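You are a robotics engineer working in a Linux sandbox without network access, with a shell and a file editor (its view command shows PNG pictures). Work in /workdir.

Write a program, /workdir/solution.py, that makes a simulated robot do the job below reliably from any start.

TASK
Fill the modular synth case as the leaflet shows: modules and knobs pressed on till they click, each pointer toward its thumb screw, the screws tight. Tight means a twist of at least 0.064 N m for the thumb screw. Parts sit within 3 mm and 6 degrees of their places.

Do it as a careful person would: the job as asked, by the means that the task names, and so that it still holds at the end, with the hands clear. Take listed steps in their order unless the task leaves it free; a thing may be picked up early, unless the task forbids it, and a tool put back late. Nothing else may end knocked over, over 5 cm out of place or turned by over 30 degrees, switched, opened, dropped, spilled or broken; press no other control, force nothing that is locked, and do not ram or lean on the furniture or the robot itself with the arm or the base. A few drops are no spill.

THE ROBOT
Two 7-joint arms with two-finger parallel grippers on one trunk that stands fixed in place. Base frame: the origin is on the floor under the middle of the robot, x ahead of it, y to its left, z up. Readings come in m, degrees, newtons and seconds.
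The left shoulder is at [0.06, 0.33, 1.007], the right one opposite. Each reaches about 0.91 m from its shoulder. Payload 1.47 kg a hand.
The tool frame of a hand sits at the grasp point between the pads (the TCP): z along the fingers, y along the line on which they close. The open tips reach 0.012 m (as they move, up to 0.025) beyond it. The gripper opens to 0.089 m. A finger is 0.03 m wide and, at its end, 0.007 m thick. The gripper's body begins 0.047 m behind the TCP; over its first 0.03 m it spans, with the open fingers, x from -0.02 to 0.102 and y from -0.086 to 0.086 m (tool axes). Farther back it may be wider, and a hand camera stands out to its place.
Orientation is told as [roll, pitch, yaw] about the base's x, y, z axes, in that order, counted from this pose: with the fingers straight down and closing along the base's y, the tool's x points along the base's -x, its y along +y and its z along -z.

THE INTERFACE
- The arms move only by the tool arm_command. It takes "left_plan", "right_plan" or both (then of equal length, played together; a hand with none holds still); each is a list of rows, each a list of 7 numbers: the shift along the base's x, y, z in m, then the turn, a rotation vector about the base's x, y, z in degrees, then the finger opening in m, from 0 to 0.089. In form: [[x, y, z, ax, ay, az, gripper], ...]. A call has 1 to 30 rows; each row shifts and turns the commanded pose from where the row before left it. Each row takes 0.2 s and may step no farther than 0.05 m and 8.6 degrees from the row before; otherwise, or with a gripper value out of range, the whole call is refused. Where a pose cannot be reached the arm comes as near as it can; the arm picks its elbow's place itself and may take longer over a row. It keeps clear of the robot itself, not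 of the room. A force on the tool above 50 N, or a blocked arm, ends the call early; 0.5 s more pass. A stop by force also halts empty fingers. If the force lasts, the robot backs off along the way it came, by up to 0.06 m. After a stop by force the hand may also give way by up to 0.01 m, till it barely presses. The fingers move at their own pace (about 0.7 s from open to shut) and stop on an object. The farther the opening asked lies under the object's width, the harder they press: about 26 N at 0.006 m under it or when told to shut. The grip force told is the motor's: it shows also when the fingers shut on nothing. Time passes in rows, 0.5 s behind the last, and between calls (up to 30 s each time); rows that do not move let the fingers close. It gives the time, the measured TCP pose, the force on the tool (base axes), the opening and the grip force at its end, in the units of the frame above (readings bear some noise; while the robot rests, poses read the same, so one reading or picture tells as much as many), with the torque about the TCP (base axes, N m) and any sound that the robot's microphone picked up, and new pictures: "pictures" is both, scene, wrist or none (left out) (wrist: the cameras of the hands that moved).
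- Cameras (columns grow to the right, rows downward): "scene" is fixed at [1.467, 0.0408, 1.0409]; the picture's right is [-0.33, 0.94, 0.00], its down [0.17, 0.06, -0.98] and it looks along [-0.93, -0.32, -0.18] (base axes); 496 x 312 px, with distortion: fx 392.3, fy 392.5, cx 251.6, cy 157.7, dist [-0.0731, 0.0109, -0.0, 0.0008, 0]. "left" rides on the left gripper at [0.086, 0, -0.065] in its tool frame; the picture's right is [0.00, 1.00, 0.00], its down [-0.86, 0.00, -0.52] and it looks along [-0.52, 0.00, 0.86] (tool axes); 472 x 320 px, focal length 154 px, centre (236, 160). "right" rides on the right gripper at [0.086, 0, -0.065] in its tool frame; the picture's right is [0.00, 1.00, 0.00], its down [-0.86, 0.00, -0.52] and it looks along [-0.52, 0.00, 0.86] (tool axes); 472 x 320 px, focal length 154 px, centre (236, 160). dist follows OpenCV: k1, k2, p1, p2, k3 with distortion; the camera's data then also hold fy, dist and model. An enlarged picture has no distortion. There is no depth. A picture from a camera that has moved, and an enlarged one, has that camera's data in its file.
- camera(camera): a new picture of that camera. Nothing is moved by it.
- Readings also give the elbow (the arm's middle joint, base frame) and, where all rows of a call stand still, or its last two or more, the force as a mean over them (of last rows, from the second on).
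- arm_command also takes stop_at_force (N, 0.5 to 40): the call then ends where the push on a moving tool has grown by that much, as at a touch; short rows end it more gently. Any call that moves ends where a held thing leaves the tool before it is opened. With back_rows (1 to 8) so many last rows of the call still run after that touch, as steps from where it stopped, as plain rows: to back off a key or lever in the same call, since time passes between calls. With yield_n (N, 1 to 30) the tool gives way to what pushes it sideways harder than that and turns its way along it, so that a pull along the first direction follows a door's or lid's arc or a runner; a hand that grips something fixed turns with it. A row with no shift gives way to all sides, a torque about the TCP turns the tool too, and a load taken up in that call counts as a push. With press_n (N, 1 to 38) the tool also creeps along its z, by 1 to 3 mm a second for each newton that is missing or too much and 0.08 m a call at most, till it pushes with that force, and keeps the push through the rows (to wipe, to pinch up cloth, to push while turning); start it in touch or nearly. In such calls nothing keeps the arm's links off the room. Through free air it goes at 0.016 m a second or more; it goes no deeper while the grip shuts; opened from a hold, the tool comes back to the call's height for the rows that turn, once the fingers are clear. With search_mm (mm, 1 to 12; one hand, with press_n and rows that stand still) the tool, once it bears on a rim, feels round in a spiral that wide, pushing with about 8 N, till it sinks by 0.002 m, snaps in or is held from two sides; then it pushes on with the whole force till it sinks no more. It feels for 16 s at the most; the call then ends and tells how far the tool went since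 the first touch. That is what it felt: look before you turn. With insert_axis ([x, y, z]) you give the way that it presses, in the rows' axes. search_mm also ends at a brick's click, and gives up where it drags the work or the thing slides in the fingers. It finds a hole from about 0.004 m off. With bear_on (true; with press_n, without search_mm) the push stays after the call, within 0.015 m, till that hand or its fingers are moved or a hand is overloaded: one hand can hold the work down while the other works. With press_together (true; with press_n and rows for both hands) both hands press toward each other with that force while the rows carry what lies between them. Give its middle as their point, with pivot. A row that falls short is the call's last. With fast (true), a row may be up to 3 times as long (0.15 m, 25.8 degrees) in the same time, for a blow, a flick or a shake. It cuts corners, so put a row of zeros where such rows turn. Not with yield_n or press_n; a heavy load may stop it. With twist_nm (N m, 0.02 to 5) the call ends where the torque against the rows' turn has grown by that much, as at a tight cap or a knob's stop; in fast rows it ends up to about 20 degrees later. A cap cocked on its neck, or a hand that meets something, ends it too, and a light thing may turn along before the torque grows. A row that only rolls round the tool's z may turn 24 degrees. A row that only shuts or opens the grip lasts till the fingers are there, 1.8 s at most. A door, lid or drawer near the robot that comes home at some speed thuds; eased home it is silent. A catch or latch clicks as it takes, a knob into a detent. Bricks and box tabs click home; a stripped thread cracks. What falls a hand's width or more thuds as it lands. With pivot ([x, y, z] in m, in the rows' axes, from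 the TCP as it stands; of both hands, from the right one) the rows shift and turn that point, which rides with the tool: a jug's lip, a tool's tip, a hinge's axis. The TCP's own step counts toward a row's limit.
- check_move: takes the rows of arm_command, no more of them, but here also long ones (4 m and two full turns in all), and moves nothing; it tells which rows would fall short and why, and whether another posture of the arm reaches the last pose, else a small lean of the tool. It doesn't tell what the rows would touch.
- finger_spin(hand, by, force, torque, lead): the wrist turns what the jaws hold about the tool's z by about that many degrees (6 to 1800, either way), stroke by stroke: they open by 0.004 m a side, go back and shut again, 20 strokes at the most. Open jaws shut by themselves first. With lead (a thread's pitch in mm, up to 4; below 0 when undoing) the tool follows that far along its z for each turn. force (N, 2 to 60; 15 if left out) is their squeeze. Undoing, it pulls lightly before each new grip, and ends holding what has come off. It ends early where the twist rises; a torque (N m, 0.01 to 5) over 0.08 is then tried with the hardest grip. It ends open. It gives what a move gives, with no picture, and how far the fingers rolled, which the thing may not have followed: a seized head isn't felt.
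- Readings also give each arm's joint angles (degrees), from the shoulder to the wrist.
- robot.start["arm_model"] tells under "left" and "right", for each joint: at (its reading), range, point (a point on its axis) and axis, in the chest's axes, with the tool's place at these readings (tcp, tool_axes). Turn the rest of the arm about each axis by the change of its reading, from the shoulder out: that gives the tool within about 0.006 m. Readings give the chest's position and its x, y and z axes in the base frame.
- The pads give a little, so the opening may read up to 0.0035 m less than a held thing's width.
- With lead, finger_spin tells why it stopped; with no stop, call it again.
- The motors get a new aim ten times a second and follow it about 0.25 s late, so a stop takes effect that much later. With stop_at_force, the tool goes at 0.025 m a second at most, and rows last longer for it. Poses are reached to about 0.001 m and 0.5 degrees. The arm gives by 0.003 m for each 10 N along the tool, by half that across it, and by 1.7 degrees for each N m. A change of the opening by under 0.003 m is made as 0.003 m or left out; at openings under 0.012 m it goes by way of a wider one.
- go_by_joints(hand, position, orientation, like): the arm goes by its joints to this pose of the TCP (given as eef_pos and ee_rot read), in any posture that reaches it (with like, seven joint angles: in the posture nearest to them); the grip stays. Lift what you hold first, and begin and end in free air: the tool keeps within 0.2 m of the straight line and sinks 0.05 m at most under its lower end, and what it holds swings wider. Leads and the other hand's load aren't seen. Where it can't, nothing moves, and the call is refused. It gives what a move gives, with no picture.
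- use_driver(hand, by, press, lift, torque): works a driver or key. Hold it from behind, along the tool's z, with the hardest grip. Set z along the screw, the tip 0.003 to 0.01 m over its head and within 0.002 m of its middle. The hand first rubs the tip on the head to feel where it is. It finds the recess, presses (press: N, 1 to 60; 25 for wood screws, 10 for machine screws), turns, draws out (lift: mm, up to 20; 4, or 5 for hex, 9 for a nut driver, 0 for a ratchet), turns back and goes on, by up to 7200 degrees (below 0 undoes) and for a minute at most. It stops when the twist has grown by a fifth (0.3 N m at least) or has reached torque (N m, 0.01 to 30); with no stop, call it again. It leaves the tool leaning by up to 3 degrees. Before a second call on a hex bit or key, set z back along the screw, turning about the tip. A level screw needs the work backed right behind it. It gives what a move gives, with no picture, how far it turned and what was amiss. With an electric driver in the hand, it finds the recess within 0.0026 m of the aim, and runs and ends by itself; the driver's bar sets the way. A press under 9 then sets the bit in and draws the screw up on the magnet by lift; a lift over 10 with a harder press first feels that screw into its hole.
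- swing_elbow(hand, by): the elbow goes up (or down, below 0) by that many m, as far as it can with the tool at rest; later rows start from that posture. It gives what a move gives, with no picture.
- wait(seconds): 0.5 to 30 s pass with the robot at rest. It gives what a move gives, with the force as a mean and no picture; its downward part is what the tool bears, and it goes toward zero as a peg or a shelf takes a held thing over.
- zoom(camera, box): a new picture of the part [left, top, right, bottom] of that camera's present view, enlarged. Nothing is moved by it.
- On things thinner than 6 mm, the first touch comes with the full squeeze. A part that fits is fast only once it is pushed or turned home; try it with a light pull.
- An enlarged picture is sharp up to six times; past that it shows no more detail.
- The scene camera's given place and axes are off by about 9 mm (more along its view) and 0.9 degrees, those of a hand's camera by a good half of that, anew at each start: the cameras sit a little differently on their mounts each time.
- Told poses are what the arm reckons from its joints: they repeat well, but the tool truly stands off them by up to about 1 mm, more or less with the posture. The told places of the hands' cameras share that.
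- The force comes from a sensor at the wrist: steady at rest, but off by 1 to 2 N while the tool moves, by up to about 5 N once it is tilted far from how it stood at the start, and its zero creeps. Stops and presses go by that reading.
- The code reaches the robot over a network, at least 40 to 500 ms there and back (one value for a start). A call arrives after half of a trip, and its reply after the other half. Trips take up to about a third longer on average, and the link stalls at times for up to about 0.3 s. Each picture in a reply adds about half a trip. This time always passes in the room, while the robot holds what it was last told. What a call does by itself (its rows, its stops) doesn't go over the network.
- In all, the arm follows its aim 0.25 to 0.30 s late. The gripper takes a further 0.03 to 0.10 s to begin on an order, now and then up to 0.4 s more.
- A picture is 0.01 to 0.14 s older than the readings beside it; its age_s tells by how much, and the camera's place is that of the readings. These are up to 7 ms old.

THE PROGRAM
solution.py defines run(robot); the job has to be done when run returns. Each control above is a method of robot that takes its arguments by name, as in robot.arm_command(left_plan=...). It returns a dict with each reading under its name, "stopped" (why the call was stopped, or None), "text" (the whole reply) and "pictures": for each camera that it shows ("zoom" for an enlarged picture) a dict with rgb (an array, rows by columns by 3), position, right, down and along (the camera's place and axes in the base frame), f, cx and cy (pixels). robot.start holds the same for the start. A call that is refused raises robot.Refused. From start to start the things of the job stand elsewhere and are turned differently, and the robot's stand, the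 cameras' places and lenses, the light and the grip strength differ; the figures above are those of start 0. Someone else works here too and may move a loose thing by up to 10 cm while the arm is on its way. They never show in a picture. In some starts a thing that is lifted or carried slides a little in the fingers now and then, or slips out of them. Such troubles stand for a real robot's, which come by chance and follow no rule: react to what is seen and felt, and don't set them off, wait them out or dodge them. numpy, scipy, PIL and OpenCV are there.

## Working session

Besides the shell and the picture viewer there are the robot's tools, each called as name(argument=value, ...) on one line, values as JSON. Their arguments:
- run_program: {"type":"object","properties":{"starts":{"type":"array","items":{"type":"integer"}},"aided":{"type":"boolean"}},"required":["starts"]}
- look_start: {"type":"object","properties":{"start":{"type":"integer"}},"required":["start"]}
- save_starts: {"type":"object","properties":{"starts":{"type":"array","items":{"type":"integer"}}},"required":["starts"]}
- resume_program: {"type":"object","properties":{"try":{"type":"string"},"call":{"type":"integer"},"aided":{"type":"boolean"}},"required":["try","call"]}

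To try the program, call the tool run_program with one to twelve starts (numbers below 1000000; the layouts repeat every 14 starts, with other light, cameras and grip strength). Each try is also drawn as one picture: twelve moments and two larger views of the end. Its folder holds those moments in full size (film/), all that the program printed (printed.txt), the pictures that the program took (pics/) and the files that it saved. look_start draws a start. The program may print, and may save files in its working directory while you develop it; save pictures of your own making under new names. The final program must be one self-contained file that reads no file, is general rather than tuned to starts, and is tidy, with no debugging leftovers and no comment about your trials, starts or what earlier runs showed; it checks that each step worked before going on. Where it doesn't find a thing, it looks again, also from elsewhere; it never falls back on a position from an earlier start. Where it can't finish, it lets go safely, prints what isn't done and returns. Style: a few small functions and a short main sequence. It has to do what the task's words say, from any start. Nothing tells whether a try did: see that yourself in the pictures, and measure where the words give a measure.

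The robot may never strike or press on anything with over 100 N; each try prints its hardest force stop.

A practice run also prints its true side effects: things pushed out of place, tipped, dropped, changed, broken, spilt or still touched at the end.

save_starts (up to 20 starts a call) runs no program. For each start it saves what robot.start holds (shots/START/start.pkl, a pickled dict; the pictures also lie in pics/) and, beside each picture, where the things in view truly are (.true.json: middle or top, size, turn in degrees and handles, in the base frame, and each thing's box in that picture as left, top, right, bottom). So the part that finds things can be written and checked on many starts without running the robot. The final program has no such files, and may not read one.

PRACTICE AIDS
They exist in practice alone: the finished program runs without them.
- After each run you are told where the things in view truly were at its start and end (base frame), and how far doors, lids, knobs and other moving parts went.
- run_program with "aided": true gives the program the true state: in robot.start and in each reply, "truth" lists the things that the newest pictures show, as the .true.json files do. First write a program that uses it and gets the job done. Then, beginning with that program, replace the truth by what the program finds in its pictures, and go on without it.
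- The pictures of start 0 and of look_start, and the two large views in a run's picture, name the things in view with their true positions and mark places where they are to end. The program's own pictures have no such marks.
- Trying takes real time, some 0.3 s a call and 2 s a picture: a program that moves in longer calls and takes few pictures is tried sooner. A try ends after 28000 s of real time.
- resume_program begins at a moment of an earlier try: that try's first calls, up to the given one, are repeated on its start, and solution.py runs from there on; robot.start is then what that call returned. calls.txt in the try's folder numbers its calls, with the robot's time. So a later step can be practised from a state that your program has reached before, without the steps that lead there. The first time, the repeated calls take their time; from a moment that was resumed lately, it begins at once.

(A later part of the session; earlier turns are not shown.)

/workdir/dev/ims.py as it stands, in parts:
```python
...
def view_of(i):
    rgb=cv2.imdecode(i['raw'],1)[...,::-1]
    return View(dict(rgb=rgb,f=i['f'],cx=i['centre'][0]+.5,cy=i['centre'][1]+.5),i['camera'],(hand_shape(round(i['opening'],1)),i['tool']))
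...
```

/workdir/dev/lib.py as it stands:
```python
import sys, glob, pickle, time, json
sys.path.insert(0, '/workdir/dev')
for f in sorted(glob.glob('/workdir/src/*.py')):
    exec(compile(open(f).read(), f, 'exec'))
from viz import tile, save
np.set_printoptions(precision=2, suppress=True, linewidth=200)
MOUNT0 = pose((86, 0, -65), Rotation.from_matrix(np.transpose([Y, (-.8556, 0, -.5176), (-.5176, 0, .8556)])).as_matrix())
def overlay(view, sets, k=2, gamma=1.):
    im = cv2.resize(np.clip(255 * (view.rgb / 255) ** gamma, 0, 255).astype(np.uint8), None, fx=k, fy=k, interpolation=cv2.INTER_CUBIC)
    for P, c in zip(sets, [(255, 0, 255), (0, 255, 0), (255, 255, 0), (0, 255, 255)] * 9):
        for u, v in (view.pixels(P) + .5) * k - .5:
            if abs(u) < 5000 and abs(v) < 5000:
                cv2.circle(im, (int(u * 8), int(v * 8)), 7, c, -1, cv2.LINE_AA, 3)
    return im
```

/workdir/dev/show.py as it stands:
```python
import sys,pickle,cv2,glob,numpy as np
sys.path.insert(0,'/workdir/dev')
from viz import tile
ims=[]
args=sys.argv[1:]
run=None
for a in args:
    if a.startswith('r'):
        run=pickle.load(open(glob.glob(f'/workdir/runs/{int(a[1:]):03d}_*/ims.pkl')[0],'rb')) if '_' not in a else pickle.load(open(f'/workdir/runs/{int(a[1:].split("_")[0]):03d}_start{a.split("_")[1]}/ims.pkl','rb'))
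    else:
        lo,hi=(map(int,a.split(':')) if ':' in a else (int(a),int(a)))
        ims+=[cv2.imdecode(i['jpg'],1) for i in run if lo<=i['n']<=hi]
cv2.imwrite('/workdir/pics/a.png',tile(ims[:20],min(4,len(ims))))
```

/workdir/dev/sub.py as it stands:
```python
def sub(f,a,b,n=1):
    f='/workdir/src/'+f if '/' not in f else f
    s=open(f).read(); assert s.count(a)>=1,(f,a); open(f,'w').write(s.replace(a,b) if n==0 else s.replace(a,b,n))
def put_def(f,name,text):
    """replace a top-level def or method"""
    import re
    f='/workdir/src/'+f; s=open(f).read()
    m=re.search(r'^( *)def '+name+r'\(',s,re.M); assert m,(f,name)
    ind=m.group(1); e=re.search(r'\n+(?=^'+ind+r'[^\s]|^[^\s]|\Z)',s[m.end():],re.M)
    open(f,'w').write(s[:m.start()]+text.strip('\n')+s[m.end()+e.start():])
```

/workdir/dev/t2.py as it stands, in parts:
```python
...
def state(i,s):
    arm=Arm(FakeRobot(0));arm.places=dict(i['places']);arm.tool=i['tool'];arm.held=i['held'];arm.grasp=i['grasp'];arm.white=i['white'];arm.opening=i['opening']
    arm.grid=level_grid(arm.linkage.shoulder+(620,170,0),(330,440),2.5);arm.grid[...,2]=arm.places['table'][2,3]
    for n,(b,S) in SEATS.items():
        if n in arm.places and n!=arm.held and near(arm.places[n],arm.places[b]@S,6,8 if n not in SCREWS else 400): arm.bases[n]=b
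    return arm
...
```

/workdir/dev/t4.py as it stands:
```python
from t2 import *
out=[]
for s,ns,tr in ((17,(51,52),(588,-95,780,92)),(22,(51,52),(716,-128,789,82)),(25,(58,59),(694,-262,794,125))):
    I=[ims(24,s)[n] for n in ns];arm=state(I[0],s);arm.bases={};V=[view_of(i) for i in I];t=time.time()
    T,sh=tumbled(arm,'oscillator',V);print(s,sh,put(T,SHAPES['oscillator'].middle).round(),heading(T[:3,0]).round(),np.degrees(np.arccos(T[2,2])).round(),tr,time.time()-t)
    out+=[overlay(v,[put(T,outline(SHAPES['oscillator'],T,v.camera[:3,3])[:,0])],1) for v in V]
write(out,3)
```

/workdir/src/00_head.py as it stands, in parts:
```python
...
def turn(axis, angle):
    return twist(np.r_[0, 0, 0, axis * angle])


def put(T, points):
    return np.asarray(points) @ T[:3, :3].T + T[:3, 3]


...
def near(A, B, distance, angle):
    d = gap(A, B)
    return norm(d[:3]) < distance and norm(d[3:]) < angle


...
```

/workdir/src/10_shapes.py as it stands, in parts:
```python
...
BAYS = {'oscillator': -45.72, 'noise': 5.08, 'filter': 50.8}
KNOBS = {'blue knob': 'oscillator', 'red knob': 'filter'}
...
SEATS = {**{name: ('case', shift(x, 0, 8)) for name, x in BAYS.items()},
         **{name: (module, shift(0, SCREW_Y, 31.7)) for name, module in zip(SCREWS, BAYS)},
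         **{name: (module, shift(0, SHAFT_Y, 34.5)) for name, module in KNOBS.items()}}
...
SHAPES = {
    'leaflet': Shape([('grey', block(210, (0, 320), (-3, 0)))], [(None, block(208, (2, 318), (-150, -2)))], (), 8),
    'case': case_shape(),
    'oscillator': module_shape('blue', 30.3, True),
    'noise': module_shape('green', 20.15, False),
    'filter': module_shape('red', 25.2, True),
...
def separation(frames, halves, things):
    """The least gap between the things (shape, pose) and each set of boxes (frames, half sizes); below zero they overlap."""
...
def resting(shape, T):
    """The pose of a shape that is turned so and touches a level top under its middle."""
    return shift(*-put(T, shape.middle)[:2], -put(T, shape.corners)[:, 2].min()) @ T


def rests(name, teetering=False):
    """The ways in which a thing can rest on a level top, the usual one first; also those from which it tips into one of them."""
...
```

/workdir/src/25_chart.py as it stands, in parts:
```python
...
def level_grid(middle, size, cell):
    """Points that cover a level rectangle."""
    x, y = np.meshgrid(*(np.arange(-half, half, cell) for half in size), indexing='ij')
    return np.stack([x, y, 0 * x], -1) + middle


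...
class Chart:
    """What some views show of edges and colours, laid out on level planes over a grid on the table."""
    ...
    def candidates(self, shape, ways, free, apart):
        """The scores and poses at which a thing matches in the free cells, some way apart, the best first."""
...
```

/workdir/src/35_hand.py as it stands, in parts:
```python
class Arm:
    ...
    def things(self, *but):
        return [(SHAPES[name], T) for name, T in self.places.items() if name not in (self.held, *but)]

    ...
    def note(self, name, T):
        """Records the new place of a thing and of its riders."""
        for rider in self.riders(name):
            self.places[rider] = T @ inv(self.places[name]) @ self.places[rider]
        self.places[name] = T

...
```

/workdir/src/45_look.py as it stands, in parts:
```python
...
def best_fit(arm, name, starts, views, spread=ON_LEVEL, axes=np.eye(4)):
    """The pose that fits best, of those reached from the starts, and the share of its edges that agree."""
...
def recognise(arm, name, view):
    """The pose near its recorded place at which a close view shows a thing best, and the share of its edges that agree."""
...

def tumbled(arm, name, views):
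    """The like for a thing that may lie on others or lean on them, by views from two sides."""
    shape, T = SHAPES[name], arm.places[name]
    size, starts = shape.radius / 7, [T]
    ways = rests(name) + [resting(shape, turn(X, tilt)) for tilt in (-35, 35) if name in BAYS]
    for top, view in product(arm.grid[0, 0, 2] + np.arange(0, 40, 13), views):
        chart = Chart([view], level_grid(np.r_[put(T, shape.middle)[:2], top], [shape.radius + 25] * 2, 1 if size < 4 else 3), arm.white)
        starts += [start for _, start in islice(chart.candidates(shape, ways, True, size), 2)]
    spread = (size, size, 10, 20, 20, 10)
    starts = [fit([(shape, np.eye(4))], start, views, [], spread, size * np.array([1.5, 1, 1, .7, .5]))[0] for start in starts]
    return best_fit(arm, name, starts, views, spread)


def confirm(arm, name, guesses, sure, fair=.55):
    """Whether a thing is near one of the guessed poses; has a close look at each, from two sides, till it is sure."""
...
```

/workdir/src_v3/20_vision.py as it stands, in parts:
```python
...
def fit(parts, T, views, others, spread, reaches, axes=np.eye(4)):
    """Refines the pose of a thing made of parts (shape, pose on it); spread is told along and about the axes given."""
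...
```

```bash
cd /workdir && python - <<'E'
import sys; sys.path.insert(0,'/workdir/dev')
from sub import *
put_def('45_look.py','confirm','''
def inspections(arm, name):
    """The fits of a thing near its recorded place: by a close view from one side, from another, and by both."""
    views = []
    for view in filter(None, (close_view(arm, name, side) for side in (0, 60))):
        views.append(view)
        yield recognise(arm, name, view)
    if len(views) == 2 and name in SEATS and name not in arm.bases:
        yield tumbled(arm, name, views)


def confirm(arm, name, guesses, sure, fair=.55):
    """Whether a thing is near one of the guessed poses; has a close look at each till it is sure."""
    best = None
    for guess in guesses:
        arm.note(name, guess)
        for T, share in inspections(arm, name):
            if share > sure:
                arm.note(name, T)
                return True
            if share > fair:
                best, fair = T, share
    if best is not None:
        arm.note(name, best)
    return best is not None
''')
E
for s in 14 16 20; do echo == $s; grep -n "DROP\|TROUBLE" runs/024_start$s/trace.txt | cut -c1-150; done; grep -c . runs/024_start14/trace.txt; cat runs/024_start14/printed.txt | cut -c1-600
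```

```text
== 14
76:[75 t161] !! TROUBLE go_by_joints was refused: it found no way there; nothing moved
89:[98 t205] !! TROUBLE go_by_joints was refused: it found no way there; nothing moved
133:[176 t340] DROP filter 13 19 [ 742.6 -232.4  873.9]
134:[176 t340] !! TROUBLE dropped
229:[324 t670] !! TROUBLE the screw 2 is no longer where it was
340:[520 t1272] DROP screw 3 16 20 [ 747.6 -219.2  829.2]
341:[520 t1272] !! TROUBLE dropped
366:[571 t1394] !! TROUBLE the fingers did not get the screw 3
405:[623 t1521] !! TROUBLE the screw 3 is no longer where it was
437:[668 t1612] !! TROUBLE the screw 3 was not found
474:[715 t1707] !! TROUBLE the screw 3 was not found
510:[762 t1803] !! TROUBLE the screw 3 was not found
545:[808 t1896] !! TROUBLE the screw 3 was not found
== 16
56:[42 t95] DROP oscillator 4 17 [700.4  26.4 848.3]
57:[42 t95] !! TROUBLE dropped
137:[162 t315] DROP filter 1 20 [539.2  86.9 824.4]
138:[162 t315] !! TROUBLE dropped
200:[260 t498] !! TROUBLE the screw 1 was not found
223:[307 t589] !! TROUBLE the screw 1 was not found
282:[417 t807] !! TROUBLE the screw 2 was not found
303:[462 t889] !! TROUBLE the screw 2 was not found
334:[508 t989] !! TROUBLE the screw 2 was not found
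368:[555 t1080] !! TROUBLE the screw 2 was not found
397:[600 t1174] !! TROUBLE the screw 2 was not found
427:[645 t1276] !! TROUBLE a move was stopped in row 24 (right hand): the arm was blocked (forearm on something outside); the commanded pose is now th
464:[694 t1376] !! TROUBLE the screw 2 was not found
== 20
99:[105 t229] !! TROUBLE a move was stopped in row 1 (right hand): the held thing left the tool; the commanded pose is now the measured one
145:[186 t414] !! TROUBLE the screw 1 is no longer where it was
168:[230 t519] DROP screw 1 17 19 [ 561.6 -254.   811.2]
169:[230 t519] !! TROUBLE dropped
234:[324 t761] !! TROUBLE the screw 1 is no longer where it was
294:[416 t1017] !! TROUBLE the screw 1 is no longer where it was
333:[465 t1122] !! TROUBLE the screw 1 was not found
369:[512 t1226] !! TROUBLE the screw 1 was not found
405:[559 t1327] !! TROUBLE the screw 1 was not found
548
Stopped, as the screw 3 was not found. Not done: screw 3, blue knob, red knob
{'oscillator': [-0.0, 0.1, 0.3], 'noise': [0.4, -0.3, 0.3], 'filter': [0.2, -0.2, -0.4], 'screw 1': [1.2, 0.5, 0.1], 'screw 2': [1.5, -0.5, -0.1]}
troubles: ['[75] go_by_joints was refused: it found no way there; nothing moved', '[98] go_by_joints was refused: it found no way there; nothing moved', '[176] DROP filter', '[176] dropped', '[324] the screw 2 is no longer where it was', '[520] DROP screw 3', '[520] dropped', '[571] the fingers did not get the screw 3', '[623] the screw 3 is no longer where it was', '[668] the screw 3 was not found', '[715] the screw 3 was not found', '[762] the screw 3 was not found', '[808] the screw 3 was not found'] clock 1904.8 calls 813
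```

```bash
cd /workdir && cat > dev/t3.py <<'E'
from t2 import *
# re-run recognise / tumbled on stored close views
run,s,name=int(sys.argv[1]),int(sys.argv[2]),sys.argv[3]
I=ims(run,s);L=[i for i in I.values() if i['name']==name and not i['held'] and not i['args']]
prev=None
for i in L:
    arm=state(i,s);arm.bases.pop(name,None);v=view_of(i);T,sh=recognise(arm,name,v)
    txt=f"{i['n']} was {i['share']:.2f} at {put(i['places'][name],SHAPES[name].middle).round()} now {sh:.2f} {None if T is None else (put(T,SHAPES[name].middle).round(),round(T[2,2],1))}"
    if prev and prev['n']==i['n']-1 and near(prev['places'][name],i['places'][name],1,1):
        t=time.time();T,sh=tumbled(arm,name,[view_of(prev),v]);txt+=f" tumbled {sh:.2f} {put(T,SHAPES[name].middle).round()} {T[2,2]:.2f} {time.time()-t:.0f}s"
    prev=i;print(txt,flush=True)
E
cd dev && (python t3.py 24 14 "screw 3" > /tmp/a.txt &  python t3.py 24 20 "screw 1" > /tmp/b.txt; wait); head -40 /tmp/a.txt; echo; head -40 /tmp/b.txt
```

```text
141 was 0.76 at [ 583. -418.  735.] now 0.93 (array([ 578., -420.,  737.]), np.float64(-0.0))
169 was 0.33 at [ 748. -219.  739.] now 0.34 (array([ 771., -204.,  737.]), np.float64(0.0))
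170 was 0.20 at [ 748. -219.  739.] now 0.20 (array([ 772., -205.,  739.]), np.float64(-1.0)) tumbled 0.67 [ 770. -241.  762.] -0.04 1s
171 was 0.57 at [ 725. -235.  779.] now 0.66 (array([ 725., -240.,  776.]), np.float64(0.0))
172 was 0.48 at [ 725. -235.  779.] now 0.69 (array([ 725., -240.,  776.]), np.float64(0.0)) tumbled 0.61 [ 725. -242.  762.] -0.97 1s
173 was 0.00 at [ 468. -560.  739.] now 0.00 None
174 was 0.00 at [ 468. -560.  739.] now 0.00 None tumbled 0.70 [ 496. -569.  782.] -0.99 1s
175 was 0.36 at [ 665. -288.  779.] now 0.52 (array([ 668., -291.,  776.]), np.float64(0.0))
176 was 0.36 at [ 665. -288.  779.] now 0.48 (array([ 668., -291.,  776.]), np.float64(0.0)) tumbled 0.63 [ 676. -302.  763.] -0.98 2s
177 was 0.00 at [ 475. -535.  739.] now 0.00 None
178 was 0.00 at [ 475. -535.  739.] now 0.00 None tumbled 0.36 [ 490. -509.  760.] -1.00 2s
179 was 0.42 at [ 590. -138.  779.] now 0.53 (array([ 590., -135.,  776.]), np.float64(0.0))
180 was 0.52 at [ 590. -138.  779.] now 0.53 (array([ 589., -132.,  776.]), np.float64(0.0)) tumbled 0.51 [ 592. -134.  762.] -0.98 2s
183 was 0.57 at [ 723. -235.  779.] now 0.70 (array([ 727., -239.,  776.]), np.float64(-0.0))
184 was 0.49 at [ 723. -235.  779.] now 0.64 (array([ 726., -239.,  777.]), np.float64(0.0)) tumbled 0.64 [ 726. -241.  763.] -0.97 2s
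196 was 0.53 at [ 728. -235.  779.] now 0.68 (array([ 727., -239.,  776.]), np.float64(0.0))
197 was 0.51 at [ 728. -235.  779.] now 0.59 (array([ 726., -238.,  776.]), np.float64(0.0)) tumbled 0.55 [ 726. -236.  778.] -0.98 2s
198 was 0.00 at [ 465. -565.  739.] now 0.00 None
199 was 0.00 at [ 465. -565.  739.] now 0.00 None tumbled 0.24 [ 486. -560.  739.] -1.00 1s
200 was 0.00 at [ 475. -533.  739.] now 0.00 None
201 was 0.24 at [ 475. -533.  739.] now 0.38 (array([ 477., -548.,  737.]), np.float64(0.0)) tumbled 0.40 [ 492. -505.  775.] -0.04 2s
202 was 0.40 at [ 588. -135.  779.] now 0.51 (array([ 586., -125.,  776.]), np.float64(0.0))
203 was 0.39 at [ 588. -135.  779.] now 0.57 (array([ 585., -124.,  776.]), np.float64(-0.0)) tumbled 0.91 [ 604. -139.  749.] -0.97 2s
204 was 0.32 at [ 665. -290.  779.] now 0.48 (array([ 668., -292.,  776.]), np.float64(0.0))
205 was 0.39 at [ 665. -290.  779.] now 0.55 (array([ 668., -296.,  776.]), np.float64(0.0)) tumbled 0.57 [ 676. -302.  761.] -0.99 2s
208 was 0.49 at [ 726. -234.  779.] now 0.71 (array([ 726., -238.,  776.]), np.float64(-0.0))
209 was 0.47 at [ 726. -234.  779.] now 0.60 (array([ 726., -239.,  776.]), np.float64(0.0)) tumbled 0.56 [ 723. -235.  785.] -0.99 2s
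220 was 0.54 at [ 728. -235.  779.] now 0.70 (array([ 727., -239.,  776.]), np.float64(0.0))
221 was 0.50 at [ 728. -235.  779.] now 0.62 (array([ 726., -238.,  776.]), np.float64(0.0)) tumbled 0.66 [ 725. -233.  760.] -0.99 2s
222 was 0.00 at [ 468. -560.  739.] now 0.00 None
223 was 0.00 at [ 468. -560.  739.] now 0.00 None tumbled 0.67 [ 496. -568.  781.] -0.99 1s
224 was 0.00 at [ 475. -533.  739.] now 0.00 None
225 was 0.25 at [ 475. -533.  739.] now 0.37 (array([ 474., -556.,  737.]), np.float64(0.0)) tumbled 0.45 [ 491. -505.  776.] -0.05 2s
226 was 0.50 at [ 588. -128.  779.] now 0.54 (array([ 592., -139.,  779.]), np.float64(-1.0))
227 was 0.36 at [ 588. -128.  779.] now 0.59 (array([ 586., -133.,  776.]), np.float64(-0.0)) tumbled 0.78 [ 602. -142.  742.] -0.93 2s
228 was 0.34 at [ 665. -288.  779.] now 0.48 (array([ 670., -294.,  776.]), np.float64(-0.0))
229 was 0.37 at [ 665. -288.  779.] now 0.51 (array([ 667., -295.,  776.]), np.float64(0.0)) tumbled 0.61 [ 668. -285.  764.] -0.96 2s
231 was 0.36 at [ 665. -288.  779.] now 0.51 (array([ 668., -291.,  776.]), np.float64(0.0))
232 was 0.37 at [ 665. -288.  779.] now 0.50 (array([ 670., -294.,  776.]), np.float64(0.0)) tumbled 0.60 [ 676. -302.  765.] -0.97 2s
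244 was 0.53 at [ 728. -235.  779.] now 0.77 (array([ 727., -239.,  776.]), np.float64(0.0))

77 was 0.56 at [ 535. -350.  735.] now 0.85 (array([ 532., -349.,  737.]), np.float64(0.0))
78 was 0.51 at [ 535. -350.  735.] now 0.71 (array([ 532., -349.,  737.]), np.float64(-0.0)) tumbled 0.54 [ 536. -349.  741.] 0.06 2s
79 was 0.57 at [ 537. -345.  740.] now 0.88 (array([ 532., -349.,  737.]), np.float64(0.0))
80 was 0.49 at [ 537. -345.  740.] now 0.77 (array([ 532., -348.,  737.]), np.float64(0.0)) tumbled 0.56 [ 534. -346.  739.] -0.98 2s
81 was 0.38 at [ 817. -132.  779.] now 0.52 (array([ 827., -127.,  777.]), np.float64(0.0))
82 was 0.43 at [ 817. -132.  779.] now 0.44 (array([ 824., -124.,  777.]), np.float64(0.0)) tumbled 0.83 [ 820. -135.  757.] -0.99 2s
83 was 0.50 at [355.  83. 740.] now 0.56 (array([376.,  83., 737.]), np.float64(-0.0))
84 was 0.37 at [355.  83. 740.] now 0.50 (array([334.,  86., 737.]), np.float64(0.0)) tumbled 0.42 [356.  75. 780.] -1.00 2s
85 was 0.39 at [ 960. -387.  740.] now 0.41 (array([ 952., -388.,  740.]), np.float64(-1.0))
86 was 0.41 at [ 960. -387.  740.] now 0.42 (array([ 961., -388.,  737.]), np.float64(-0.0)) tumbled 0.49 [ 963. -393.  734.] -0.08 2s
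87 was 0.45 at [ 442. -382.  740.] now 0.43 (array([ 434., -389.,  737.]), np.float64(-0.0))
88 was 0.50 at [ 442. -382.  740.] now 0.51 (array([ 432., -354.,  737.]), np.float64(-0.0)) tumbled 0.51 [ 433. -389.  727.] -0.03 2s
91 was 0.48 at [ 534. -346.  740.] now 0.82 (array([ 532., -349.,  737.]), np.float64(0.0))
92 was 0.77 at [ 534. -346.  740.] now 0.70 (array([ 532., -349.,  737.]), np.float64(0.0)) tumbled 0.68 [ 532. -349.  738.] 0.01 2s
95 was 0.51 at [529. -61. 737.] now 0.77 (array([529., -61., 737.]), np.float64(0.0))
96 was 0.86 at [529. -61. 737.] now 0.84 (array([529., -61., 737.]), np.float64(0.0)) tumbled 0.78 [529. -61. 737.] -0.00 2s
99 was 0.43 at [ 562. -272.  740.] now 0.46 (array([ 554., -244.,  737.]), np.float64(-0.0))
100 was 0.59 at [ 562. -272.  740.] now 0.61 (array([ 588., -271.,  737.]), np.float64(-0.0)) tumbled 0.79 [ 565. -284.  738.] -0.99 2s
112 was 0.71 at [ 565. -282.  756.] now 0.70 (array([ 565., -282.,  756.]), np.float64(-1.0))
115 was 0.50 at [529. -62. 740.] now 0.78 (array([524., -57., 737.]), np.float64(-0.0))
116 was 0.46 at [529. -62. 740.] now 0.84 (array([523., -57., 737.]), np.float64(-0.0)) tumbled 0.52 [524. -59. 748.] -0.99 2s
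128 was 0.49 at [527. -60. 740.] now 0.79 (array([523., -57., 737.]), np.float64(0.0))
129 was 0.50 at [527. -60. 740.] now 0.83 (array([523., -57., 737.]), np.float64(-0.0)) tumbled 0.81 [523. -57. 737.] -0.01 2s
130 was 0.42 at [ 817. -132.  779.] now 0.47 (array([ 833., -126.,  777.]), np.float64(0.0))
131 was 0.48 at [ 817. -132.  779.] now 0.47 (array([ 824., -124.,  777.]), np.float64(-0.0)) tumbled 0.52 [ 835. -126.  765.] -0.97 2s
132 was 0.55 at [355.  80. 740.] now 0.56 (array([375.,  60., 737.]), np.float64(-0.0))
133 was 0.50 at [355.  80. 740.] now 0.52 (array([337.,  66., 737.]), np.float64(-0.0)) tumbled 0.41 [355.  73. 784.] -0.99 2s
134 was 0.37 at [ 645. -172.  779.] now 0.50 (array([ 650., -163.,  777.]), np.float64(0.0))
135 was 0.43 at [ 645. -172.  779.] now 0.47 (array([ 644., -163.,  777.]), np.float64(-0.0)) tumbled 0.48 [ 656. -159.  737.] 0.02 2s
136 was 0.41 at [ 957. -382.  737.] now 0.41 (array([ 951., -388.,  740.]), np.float64(-1.0))
137 was 0.33 at [ 957. -382.  737.] now 0.44 (array([ 962., -388.,  737.]), np.float64(0.0)) tumbled 0.45 [ 958. -407.  774.] -0.99 2s
140 was 0.57 at [375.  60. 737.] now 0.52 (array([388.,  47., 737.]), np.float64(0.0))
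141 was 0.52 at [375.  60. 737.] now 0.51 (array([352.,  69., 737.]), np.float64(0.0)) tumbled 0.44 [388.  60. 756.] 0.06 2s
154 was 0.82 at [725. -77. 740.] now 0.83 (array([718., -78., 737.]), np.float64(0.0))
157 was 0.53 at [484.  14. 737.] now 0.81 (array([483.,  16., 737.]), np.float64(0.0))
158 was 0.44 at [484.  14. 737.] now 0.84 (array([483.,  16., 737.]), np.float64(0.0)) tumbled 0.54 [485.  13. 735.] 0.04 2s
170 was 0.55 at [487.  20. 740.] now 0.73 (array([483.,  16., 737.]), np.float64(0.0))
171 was 0.46 at [487.  20. 740.] now 0.88 (array([483.,  16., 737.]), np.float64(-0.0)) tumbled 0.51 [483.  19. 749.] -0.99 2s
172 was 0.41 at [ 817. -132.  779.] now 0.46 (array([ 827., -128.,  777.]), np.float64(-0.0))
173 was 0.40 at [ 817. -132.  779.] now 0.37 (array([ 831., -125.,  779.]), np.float64(-1.0)) tumbled 0.49 [ 835. -127.  766.] -1.00 2s
```

```bash
cd /workdir && python dev/show.py r24_14 141 170 171 172 183 203 205 227 244 174 r24_20 77 78 81 82 100 112 115 116 154 158
```

```text
(no output)
```

View /workdir/pics/a.png

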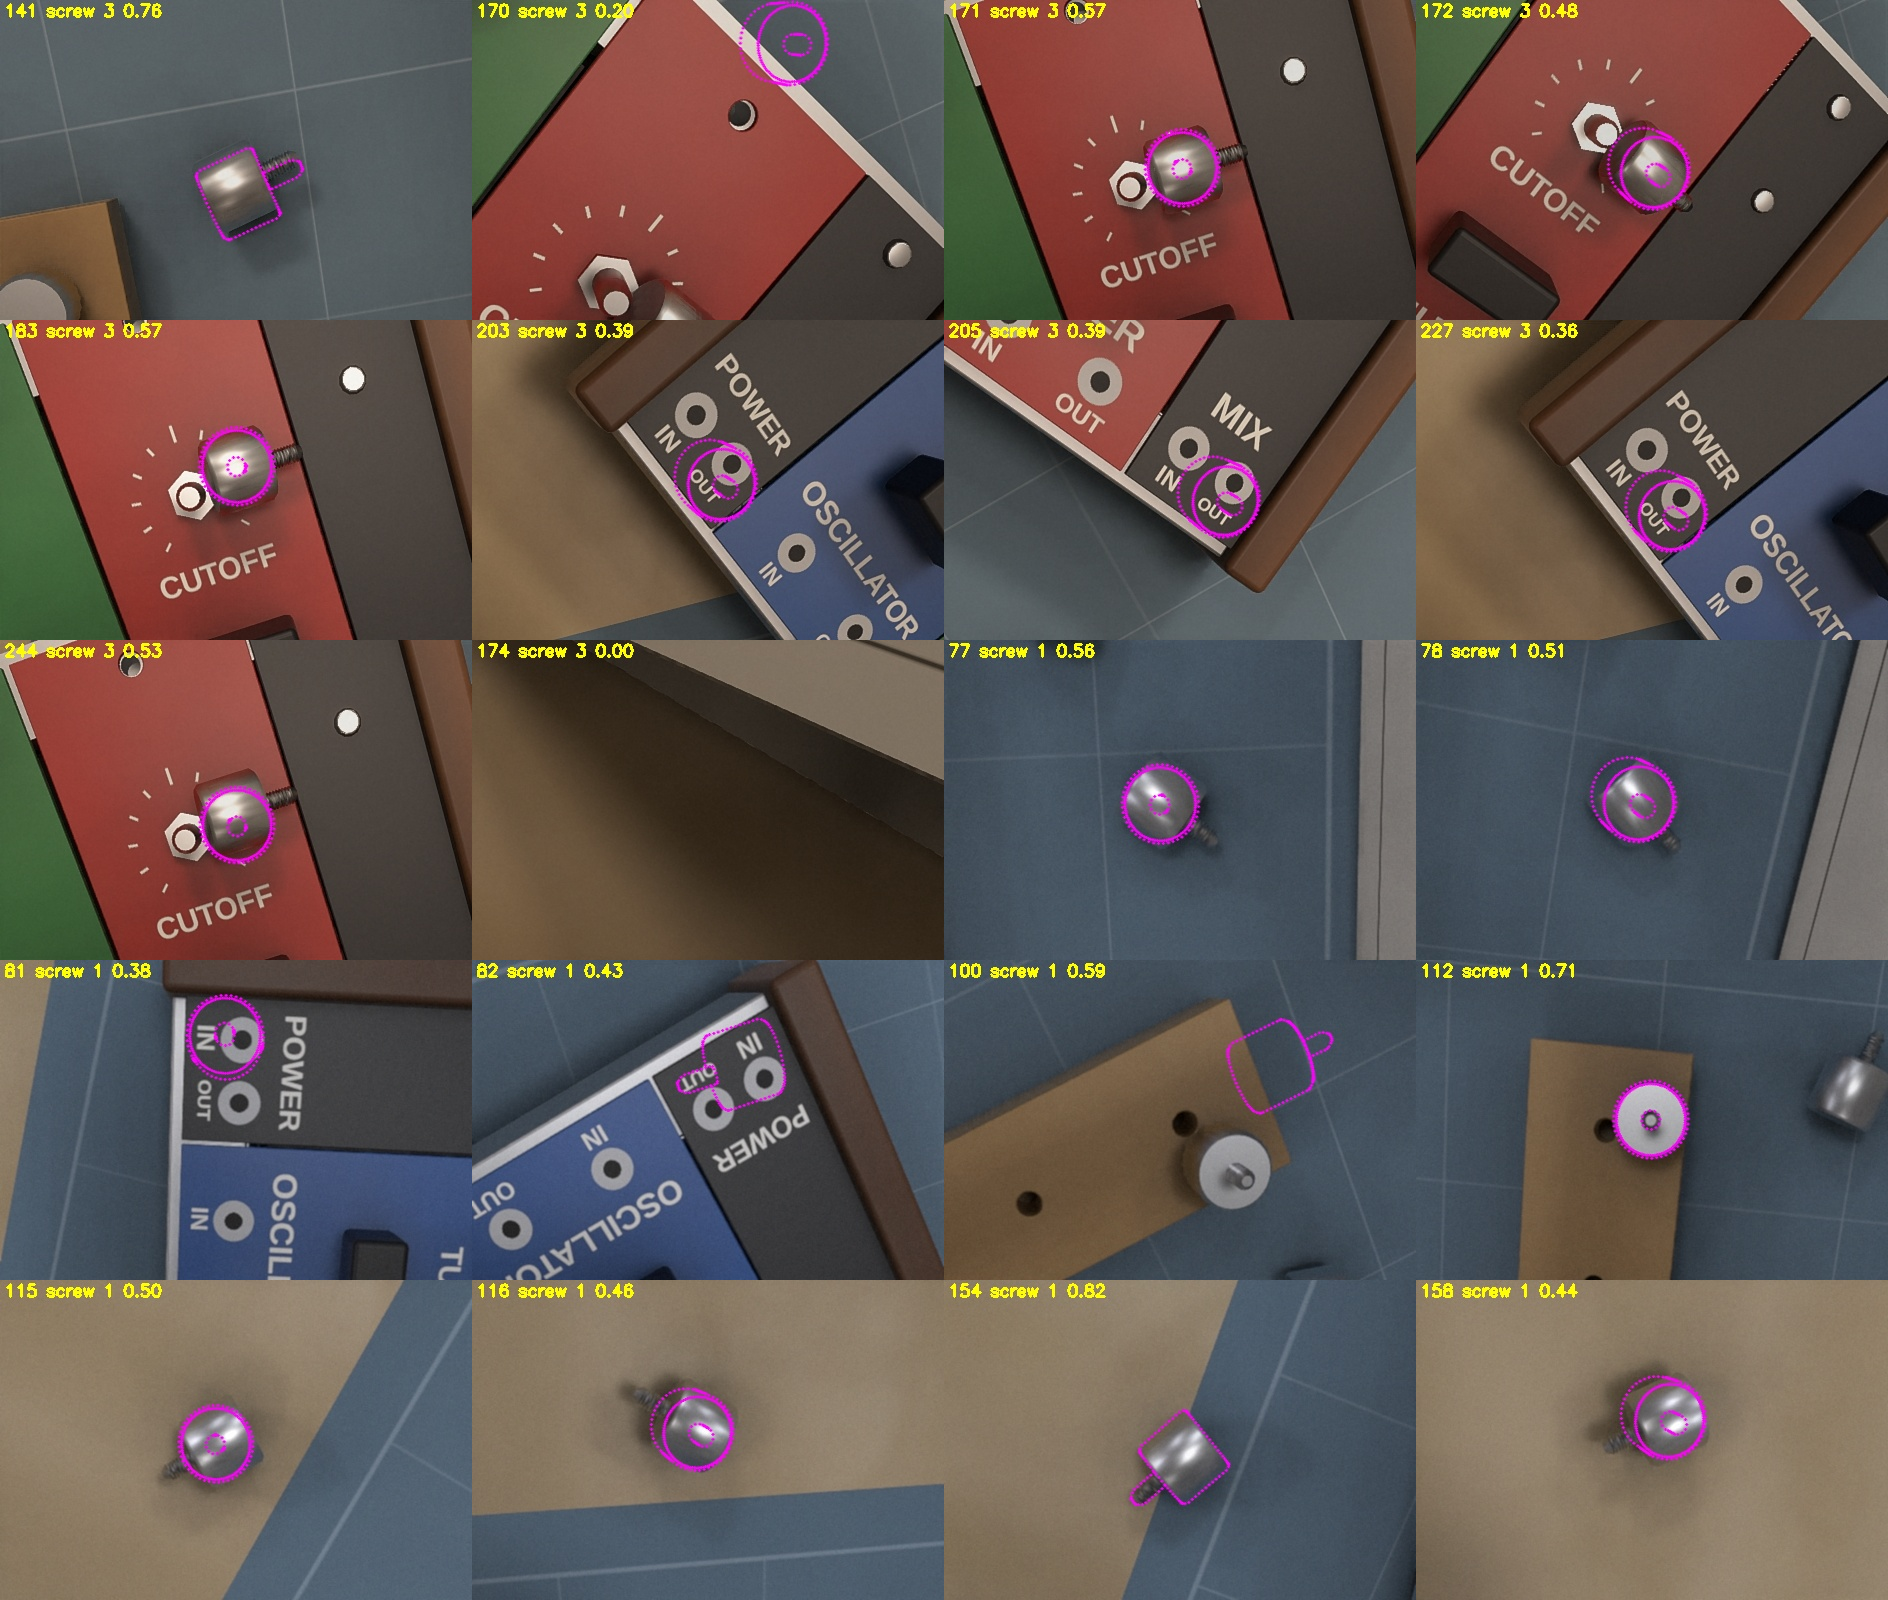

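```bash
cd /workdir && cat > dev/t3.py <<'E'
from t2 import *
# re-run recognise on stored close views
run,s,name=int(sys.argv[1]),int(sys.argv[2]),sys.argv[3]
I=ims(run,s);L=[i for i in I.values() if i['name'].startswith(name) and not i['held'] and not i['args']]
_s=sightings;sc=[]
def sightings2(*a,**k):
    r=_s(*a,**k);sc.append(r[0][0] if r else 0);return r
import lib;lib.sightings=sightings2
for i in L:
    name=i['name'];arm=state(i,s);arm.bases.pop(name,None);v=view_of(i);sc.clear();T,sh=recognise(arm,name,v)
    if T is None: continue
    print(f"{i['n']} {sh:.2f} {np.round(sc,2)} {put(T,SHAPES[name].middle).round()} {T[2,2]:.0f}",flush=True)
E
cd dev && (python t3.py 24 14 "screw" > /tmp/a.txt &  python t3.py 24 20 "screw" > /tmp/b.txt; wait); paste /tmp/a.txt /tmp/b.txt | head -60
```

```text
101 0.89 [0.31 0.34] [ 627. -421.  737.] 0	77 0.85 [0.3  0.42] [ 532. -349.  737.] 0
104 0.98 [0.41 0.42] [ 571. -167.  737.] -0	78 0.71 [0.24 0.45] [ 532. -349.  737.] -0
110 0.64 [0.27 0.35] [ 678. -392.  737.] -0	79 0.88 [0.3  0.43] [ 532. -349.  737.] 0
111 0.84 [0.23 0.34] [ 678. -392.  737.] 0	80 0.77 [0.32 0.42] [ 532. -348.  737.] 0
112 0.86 [0.29 0.36] [ 678. -392.  737.] 0	81 0.52 [0.21 0.31] [ 827. -127.  777.] 0
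113 0.82 [0.24 0.31] [ 678. -392.  737.] 0	82 0.44 [0.28 0.3 ] [ 824. -124.  777.] 0
117 0.36 [0.16 0.19] [ 481. -518.  737.] 0	83 0.56 [0.09 0.12] [376.  83. 737.] -0
118 0.50 [0.21 0.21] [768. -95. 776.] 0	84 0.50 [0.08 0.1 ] [334.  86. 737.] 0
119 0.38 [0.2 0.2] [765. -97. 776.] 0	85 0.41 [0.16 0.19] [ 952. -388.  740.] -1
120 0.40 [0.08 0.09] [ 438. -486.  737.] 0	86 0.42 [0.19 0.17] [ 961. -388.  737.] -0
121 0.45 [0.09 0.1 ] [ 438. -482.  737.] 0	87 0.43 [0.07 0.07] [ 434. -389.  737.] -0
124 0.88 [0.27 0.36] [ 678. -392.  737.] 0	88 0.51 [0.08 0.07] [ 432. -354.  737.] -0
125 0.86 [0.23 0.32] [ 678. -392.  737.] 0	91 0.82 [0.3  0.46] [ 532. -349.  737.] 0
126 0.85 [0.3  0.38] [ 678. -392.  737.] 0	92 0.70 [0.36 0.43] [ 532. -349.  737.] 0
127 0.82 [0.25 0.33] [ 678. -392.  737.] 0	95 0.77 [0.33 0.48] [529. -61. 737.] 0
129 0.43 [0.14 0.2 ] [ 477. -542.  737.] 0	96 0.84 [0.34 0.4 ] [529. -61. 737.] 0
130 0.33 [0.06 0.  ] [ 466. -502.  737.] -0	99 0.46 [0.06 0.06] [ 554. -244.  737.] -0
131 0.37 [0.19 0.21] [ 482. -515.  737.] 0	100 0.61 [0.08 0.08] [ 588. -271.  737.] -0
132 0.48 [0.24 0.31] [ 751. -304.  776.] -0	112 0.70 [0.19 0.72] [ 565. -282.  756.] -1
133 0.53 [0.23 0.3 ] [ 748. -306.  776.] 0	115 0.78 [0.37 0.41] [524. -57. 737.] -0
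141 0.93 [0.27 0.34] [ 578. -420.  737.] -0	116 0.84 [0.24 0.37] [523. -57. 737.] -0
169 0.34 [0.1 0.1] [ 771. -204.  737.] 0	128 0.79 [0.4  0.37] [523. -57. 737.] 0
170 0.20 [0.   0.07] [ 772. -205.  739.] -1	129 0.83 [0.26 0.38] [523. -57. 737.] -0
171 0.66 [0.23 0.41] [ 725. -240.  776.] 0	130 0.47 [0.23 0.31] [ 833. -126.  777.] 0
172 0.69 [0.21 0.34] [ 725. -240.  776.] 0	131 0.47 [0.29 0.31] [ 824. -124.  777.] -0
175 0.52 [0.24 0.32] [ 668. -291.  776.] 0	132 0.56 [0.1  0.09] [375.  60. 737.] -0
176 0.48 [0.25 0.3 ] [ 668. -291.  776.] 0	133 0.52 [0.09 0.09] [337.  66. 737.] -0
179 0.53 [0.26 0.28] [ 590. -135.  776.] 0	134 0.50 [0.24 0.33] [ 650. -163.  777.] 0
180 0.53 [0.25 0.3 ] [ 589. -132.  776.] 0	135 0.47 [0.29 0.31] [ 644. -163.  777.] -0
183 0.70 [0.21 0.38] [ 727. -239.  776.] -0	136 0.41 [0.15 0.2 ] [ 951. -388.  740.] -1
184 0.64 [0.22 0.37] [ 726. -239.  777.] 0	137 0.44 [0.18 0.2 ] [ 962. -388.  737.] 0
196 0.68 [0.24 0.38] [ 727. -239.  776.] 0	140 0.52 [0.11 0.11] [388.  47. 737.] 0
197 0.59 [0.18 0.34] [ 726. -238.  776.] 0	141 0.51 [0.09 0.09] [352.  69. 737.] 0
201 0.38 [0.17 0.19] [ 477. -548.  737.] 0	154 0.83 [0.33 0.42] [718. -78. 737.] 0
202 0.51 [0.27 0.32] [ 586. -125.  776.] 0	157 0.81 [0.28 0.41] [483.  16. 737.] 0
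203 0.57 [0.24 0.29] [ 585. -124.  776.] -0	158 0.84 [0.27 0.47] [483.  16. 737.] 0
204 0.48 [0.25 0.3 ] [ 668. -292.  776.] 0	170 0.73 [0.29 0.4 ] [483.  16. 737.] 0
205 0.55 [0.26 0.31] [ 668. -296.  776.] 0	171 0.88 [0.29 0.46] [483.  16. 737.] -0
208 0.71 [0.24 0.38] [ 726. -238.  776.] -0	172 0.46 [0.23 0.32] [ 827. -128.  777.] -0
209 0.60 [0.21 0.32] [ 726. -239.  776.] 0	173 0.37 [0.28 0.31] [ 831. -125.  779.] -1
220 0.70 [0.22 0.39] [ 727. -239.  776.] 0	174 0.54 [0.09 0.12] [376.  83. 737.] -0
221 0.62 [0.19 0.33] [ 726. -238.  776.] 0	175 0.53 [0.08 0.11] [333.  85. 737.] 0
225 0.37 [0.16 0.19] [ 474. -556.  737.] 0	176 0.44 [0.07 0.07] [ 434. -389.  737.] -0
226 0.54 [0.26 0.29] [ 592. -139.  779.] -1	177 0.47 [0.08 0.08] [ 471. -388.  737.] 0
227 0.59 [0.25 0.3 ] [ 586. -133.  776.] -0	178 0.41 [0.14 0.18] [ 962. -387.  737.] 0
228 0.48 [0.25 0.29] [ 670. -294.  776.] -0	179 0.42 [0.18 0.16] [ 961. -388.  737.] -0
229 0.51 [0.24 0.29] [ 667. -295.  776.] 0	182 0.75 [0.27 0.41] [483.  16. 737.] 0
231 0.51 [0.24 0.31] [ 668. -291.  776.] 0	183 0.82 [0.32 0.45] [483.  16. 737.] 0
232 0.50 [0.24 0.29] [ 670. -294.  776.] 0	196 0.80 [0.28 0.41] [483.  16. 737.] 0
244 0.77 [0.24 0.38] [ 727. -239.  776.] 0	197 0.78 [0.3  0.45] [483.  16. 737.] 0
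245 0.59 [0.19 0.34] [ 726. -238.  776.] 0	198 0.47 [0.22 0.3 ] [ 821. -131.  777.] 0
247 0.34 [0.21 0.17] [ 477. -538.  737.] 0	199 0.47 [0.27 0.32] [ 826. -125.  777.] 0
249 0.36 [0.17 0.2 ] [ 480. -521.  737.] -0	200 0.57 [0.09 0.13] [375.  84. 737.] -0
250 0.52 [0.27 0.3 ] [ 588. -130.  776.] -0	201 0.51 [0.08 0.09] [337.  68. 737.] -0
251 0.60 [0.26 0.3 ] [ 587. -132.  776.] -0	202 0.39 [0.15 0.19] [ 960. -388.  737.] 0
252 0.48 [0.24 0.31] [ 670. -294.  776.] -0	203 0.46 [0.18 0.19] [ 961. -388.  737.] -0
253 0.54 [0.26 0.31] [ 667. -295.  776.] 0	204 0.48 [0.22 0.32] [ 650. -163.  777.] 0
255 0.45 [0.24 0.32] [ 670. -297.  776.] -0	205 0.55 [0.27 0.31] [ 640. -163.  777.] 0
256 0.48 [0.22 0.29] [ 667. -295.  776.] 0	207 0.46 [0.25 0.34] [ 650. -163.  777.] 0
267 0.75 [0.21 0.4 ] [ 727. -239.  776.] 0	208 0.50 [0.25 0.31] [ 646. -163.  777.] -0
```

```bash
cd /workdir && python - <<'E'
import sys; sys.path.insert(0,'/workdir/dev')
from sub import *
put_def('45_look.py','tumbled','''
def tumbled(arm, name, views):
    """The like for a thing that may lie on others or lean on them, by views from two sides."""
    shape, T = SHAPES[name], arm.places[name]
    size, starts = shape.radius / 7, [T]
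    ways = rests(name) + [resting(shape, turn(X, tilt)) for tilt in (-35, 35)]
    for top, view in product(arm.grid[0, 0, 2] + np.arange(0, 40, 13), views):
        chart = Chart([view], level_grid(np.r_[put(T, shape.middle)[:2], top], [shape.radius + 25] * 2, 1 if size < 4 else 3), arm.white)
        starts += [start for _, start in islice(chart.candidates(shape, ways, True, size), 2)]
    spread = (size, size, 10, 20, 20, 10)
    starts = np.array([fit([(shape, np.eye(4))], start, views, [], spread, size * np.array([1.5, 1, 1, .7, .5]))[0] for start in starts])
    touching = abs(separation(starts[:, None] @ shape.frames, shape.halves, arm.things(name))) < 7
    return best_fit(arm, name, starts[touching], views, spread)
''')
sub('45_look.py',"name in SEATS and name not in arm.bases","name in (*BAYS, *KNOBS) and name not in arm.bases")
sub('45_look.py',"sure, fair=.55","sure, fair=.6")
E
cat > dev/t7.py <<'E'
from t2 import *
run,s=int(sys.argv[1]),int(sys.argv[2])
I=ims(run,s);L=[i for i in I.values() if i['name'].startswith('screw') and not i['held'] and not i['args']]
prev=None;seen=[]
for i in L:
    nm=i['name']
    if prev and prev['n']==i['n']-1 and near(prev['places'][nm],i['places'][nm],1,1) and not any(near(S,i['places'][nm],15,400) for S in seen):
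        seen.append(i['places'][nm]);txt=f"{i['n']} {i['places'][nm][:3,3].round()}"
        for name in KNOBS:
            arm=state(i,s);arm.places[name]=i['places'][nm];del arm.places[nm];V=[view_of(prev),view_of(i)]
            a=[round(recognise(arm,name,v)[1],2) for v in V];T,sh=tumbled(arm,name,V);txt+=f" | {a} {sh:.2f}"
        print(txt,flush=True)
    prev=i
E
cd dev && python t4.py && (python t7.py 24 14 > /tmp/a.txt &  python t7.py 24 20 > /tmp/b.txt; wait); cat /tmp/a.txt /tmp/b.txt | sed 's/np.float64//g'
```

```text
17 0.89663464 [590. -94. 779.] 92.0 42.0 (588, -95, 780, 92) 3.700254201889038
22 0.7540974 [ 717. -128.  789.] 82.0 20.0 (716, -128, 789, 82) 3.939842462539673
25 0.85993487 [ 693. -262.  793.] 125.0 6.0 (694, -262, 794, 125) 3.4284753799438477
111 [ 679. -392.  735.] | [np.float32(0.54), np.float32(0.48)] 0.50 | [np.float32(0.54), np.float32(0.48)] 0.50
115 [ 468. -560.  742.] | [0, 0] 0.00 | [0, 0] 0.00
117 [ 475. -535.  742.] | [0, np.float32(0.22)] 0.33 | [0, np.float32(0.22)] 0.33
119 [ 768. -100.  781.] | [np.float32(0.38), np.float32(0.47)] 0.33 | [np.float32(0.41), np.float32(0.36)] 0.35
121 [ 443. -483.  742.] | [0, 0] 0.47 | [0, 0] 0.47
133 [ 748. -295.  781.] | [np.float32(0.47), np.float32(0.38)] 0.45 | [np.float32(0.62), np.float32(0.6)] 0.52
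135 [ 483. -590.  742.] | [0, 0] 0.00 | [0, 0] 0.00
170 [ 748. -219.  737.] | [0, 0] 0.53 | [0, 0] 0.43
172 [ 725. -235.  781.] | [np.float32(0.48), np.float32(0.53)] 0.55 | [np.float32(0.5), np.float32(0.48)] 0.40
176 [ 665. -288.  781.] | [np.float32(0.46), np.float32(0.49)] 0.47 | [np.float32(0.57), np.float32(0.63)] 0.45
180 [ 590. -138.  781.] | [np.float32(0.62), np.float32(0.51)] 0.52 | [np.float32(0.51), np.float32(0.55)] 0.46
78 [ 537. -351.  735.] | [np.float32(0.56), np.float32(0.48)] 0.47 | [np.float32(0.56), np.float32(0.48)] 0.47
82 [ 817. -132.  782.] | [np.float32(0.45), np.float32(0.51)] 0.45 | [np.float32(0.43), np.float32(0.41)] 0.42
84 [355.  83. 742.] | [0, 0] 0.32 | [0, 0] 0.32
86 [ 960. -387.  742.] | [np.float32(0.38), np.float32(0.41)] 0.45 | [np.float32(0.38), np.float32(0.41)] 0.45
88 [ 442. -382.  742.] | [0, 0] 0.49 | [0, 0] 0.49
96 [526. -61. 737.] | [np.float32(0.59), np.float32(0.5)] 0.57 | [np.float32(0.59), np.float32(0.5)] 0.57
100 [ 562. -272.  737.] | [0, 0] 0.53 | [0, 0] 0.53
135 [ 645. -172.  782.] | [np.float32(0.44), np.float32(0.5)] 0.46 | [np.float32(0.68), np.float32(0.46)] 0.46
141 [378.  60. 737.] | [0, 0] 0.27 | [0, 0] 0.27
158 [481.  12. 737.] | [np.float32(0.55), np.float32(0.6)] 0.50 | [np.float32(0.55), np.float32(0.6)] 0.50
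```

```bash
cd /workdir && grep -h "SWING" runs/02[034]*/trace.txt | cut -c1-150 | sed 's/\. / /g; s/  */ /g' | awk '{print}' | sort -t'f' -k2 -n | head -30; grep -h "SWING" runs/02[034]*/trace.txt | wc -l
```

```text
[656 t1294] SWING [ 2 -33 -30 172 -30 25 -48.] [-19 -30 1 173 6 23 -72.] dev 5.0 room 23.0 leaf 23.0
[266 t506] SWING [ 37 -10 -25 153 -11 21 8.] [ 13 -9 0 153 -0 20 0.] dev 2.0 room 27.0 leaf 27.0
[651 t1283] SWING [ 37 -9 -25 153 -10 21 7.] [ 13 -8 0 153 -0 20 0.] dev 2.0 room 29.0 leaf 29.0
[248 t472] SWING [106 39 -87 156 -49 28 133.] [ 20 3 -1 152 -79 62 151.] dev 107.0 room -3.0 leaf 40.0
[306 t605] SWING [ -5 -6 -30 151 -4 20 -63.] [-34 -5 -0 151 4 19 -68.] dev 1.0 room 41.0 leaf 41.0
[605 t1466] SWING [-10 -5 -25 151 -2 19 -64.] [-35 -5 -0 151 4 19 -68.] dev 1.0 room 42.0 leaf 42.0
[371 t755] SWING [ -3 -7 -43 160 -34 -6 -40.] [ -17 -5 -10 158 46 -4 -103.] dev 19.0 room 44.0 leaf 44.0
[334 t653] SWING [ 3 -16 26 158 -12 29 69.] [ 27 -14 1 158 -25 31 78.] dev 2.0 room 45.0 leaf 45.0
[659 t1300] SWING [-10 -9 29 112 5 66 -4.] [ 21 -8 0 113 -0 65 0.] dev 2.0 room 54.0 leaf 54.0
[123 t252] SWING [ -43 57 52 88 2 76 -117.] [ -8 38 3 85 37 90 -137.] dev 49.0 room 11.0 leaf 66.0
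[457 t1106] SWING [ 31 84 -58 43 -1 42 80.] [ 16 75 -10 39 -59 51 97.] dev 35.0 room 20.0 leaf 76.0
[551 t1310] SWING [ 28 83 -52 40 -9 43 83.] [ 15 77 -10 36 -58 52 95.] dev 25.0 room 20.0 leaf 76.0
[351 t689] SWING [ 43 19 -31 116 17 34 -12.] [ 13 17 -0 116 -0 32 0.] dev 7.0 room 78.0 leaf 78.0
[505 t984] SWING [ 42 20 -30 115 17 34 -12.] [ 13 17 -0 116 -0 32 0.] dev 7.0 room 78.0 leaf 78.0
[174 t357] SWING [ 30 82 -54 42 -7 42 82.] [ 16 75 -10 39 -58 51 97.] dev 28.0 room 21.0 leaf 80.0
[341 t792] SWING [ 30 -9 -25 113 -4 65 4.] [ 3 -8 0 113 0 65 -0.] dev 2.0 room 82.0 leaf 82.0
[315 t739] SWING [ 30 80 -50 44 -13 41 85.] [ 16 73 -10 41 -59 51 98.] dev 25.0 room 21.0 leaf 86.0
[639 t1258] SWING [ 19 63 -20 55 26 35 -12.] [ 9 61 -0 56 0 32 0.] dev 7.0 room 37.0 leaf 88.0
[500 t1198] SWING [ 27 80 -43 41 -20 44 87.] [ 16 75 -10 39 -59 51 97.] dev 16.0 room 24.0 leaf 89.0
[687 t1364] SWING [ 17 68 -20 46 26 39 -10.] [ 9 66 -0 47 0 36 0.] dev 7.0 room 36.0 leaf 89.0
[462 t1116] SWING [-21 13 36 124 -15 31 10.] [ 15 10 -0 125 -0 30 -0.] dev 6.0 room 79.0 leaf 95.0
[556 t1321] SWING [-20 12 35 125 -13 30 10.] [ 15 10 -0 125 -0 30 -0.] dev 6.0 room 82.0 leaf 97.0
[239 t534] SWING [ 32 -2 -26 148 -2 18 2.] [ 7 -2 -0 148 -0 19 0.] dev 1.0 room 65.0 leaf 101.0
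[145 t285] SWING [ 40 36 -30 90 23 46 -14.] [16 32 0 91 0 43 0.] dev 12.0 room 79.0 leaf 103.0
[384 t785] SWING [ 67 57 -48 112 -30 65 134.] [ 28 35 -4 111 -60 89 148.] dev 50.0 room 10.0 leaf 105.0
[265 t533] SWING [ 54 68 -47 85 -18 83 126.] [ 24 50 -5 85 -51 101 142.] dev 50.0 room 17.0 leaf 106.0
[412 t836] SWING [ 63 46 -40 118 -40 69 144.] [ 29 31 -3 118 -59 89 152.] dev 49.0 room 20.0 leaf 115.0
[554 t1079] SWING [ 24 2 26 142 2 21 -66.] [ 50 2 0 143 3 20 -67.] dev 1.0 room 83.0 leaf 116.0
[551 t1074] SWING [ 27 -1 28 147 0 19 0.] [ 55 -1 0 147 -0 19 0.] dev 1.0 room 85.0 leaf 117.0
[98 t205] SWING [-41 30 53 146 4 -27 -36.] [ 18 7 0 132 114 9 -123.] dev 91.0 room -13.0 leaf 118.0
46
```

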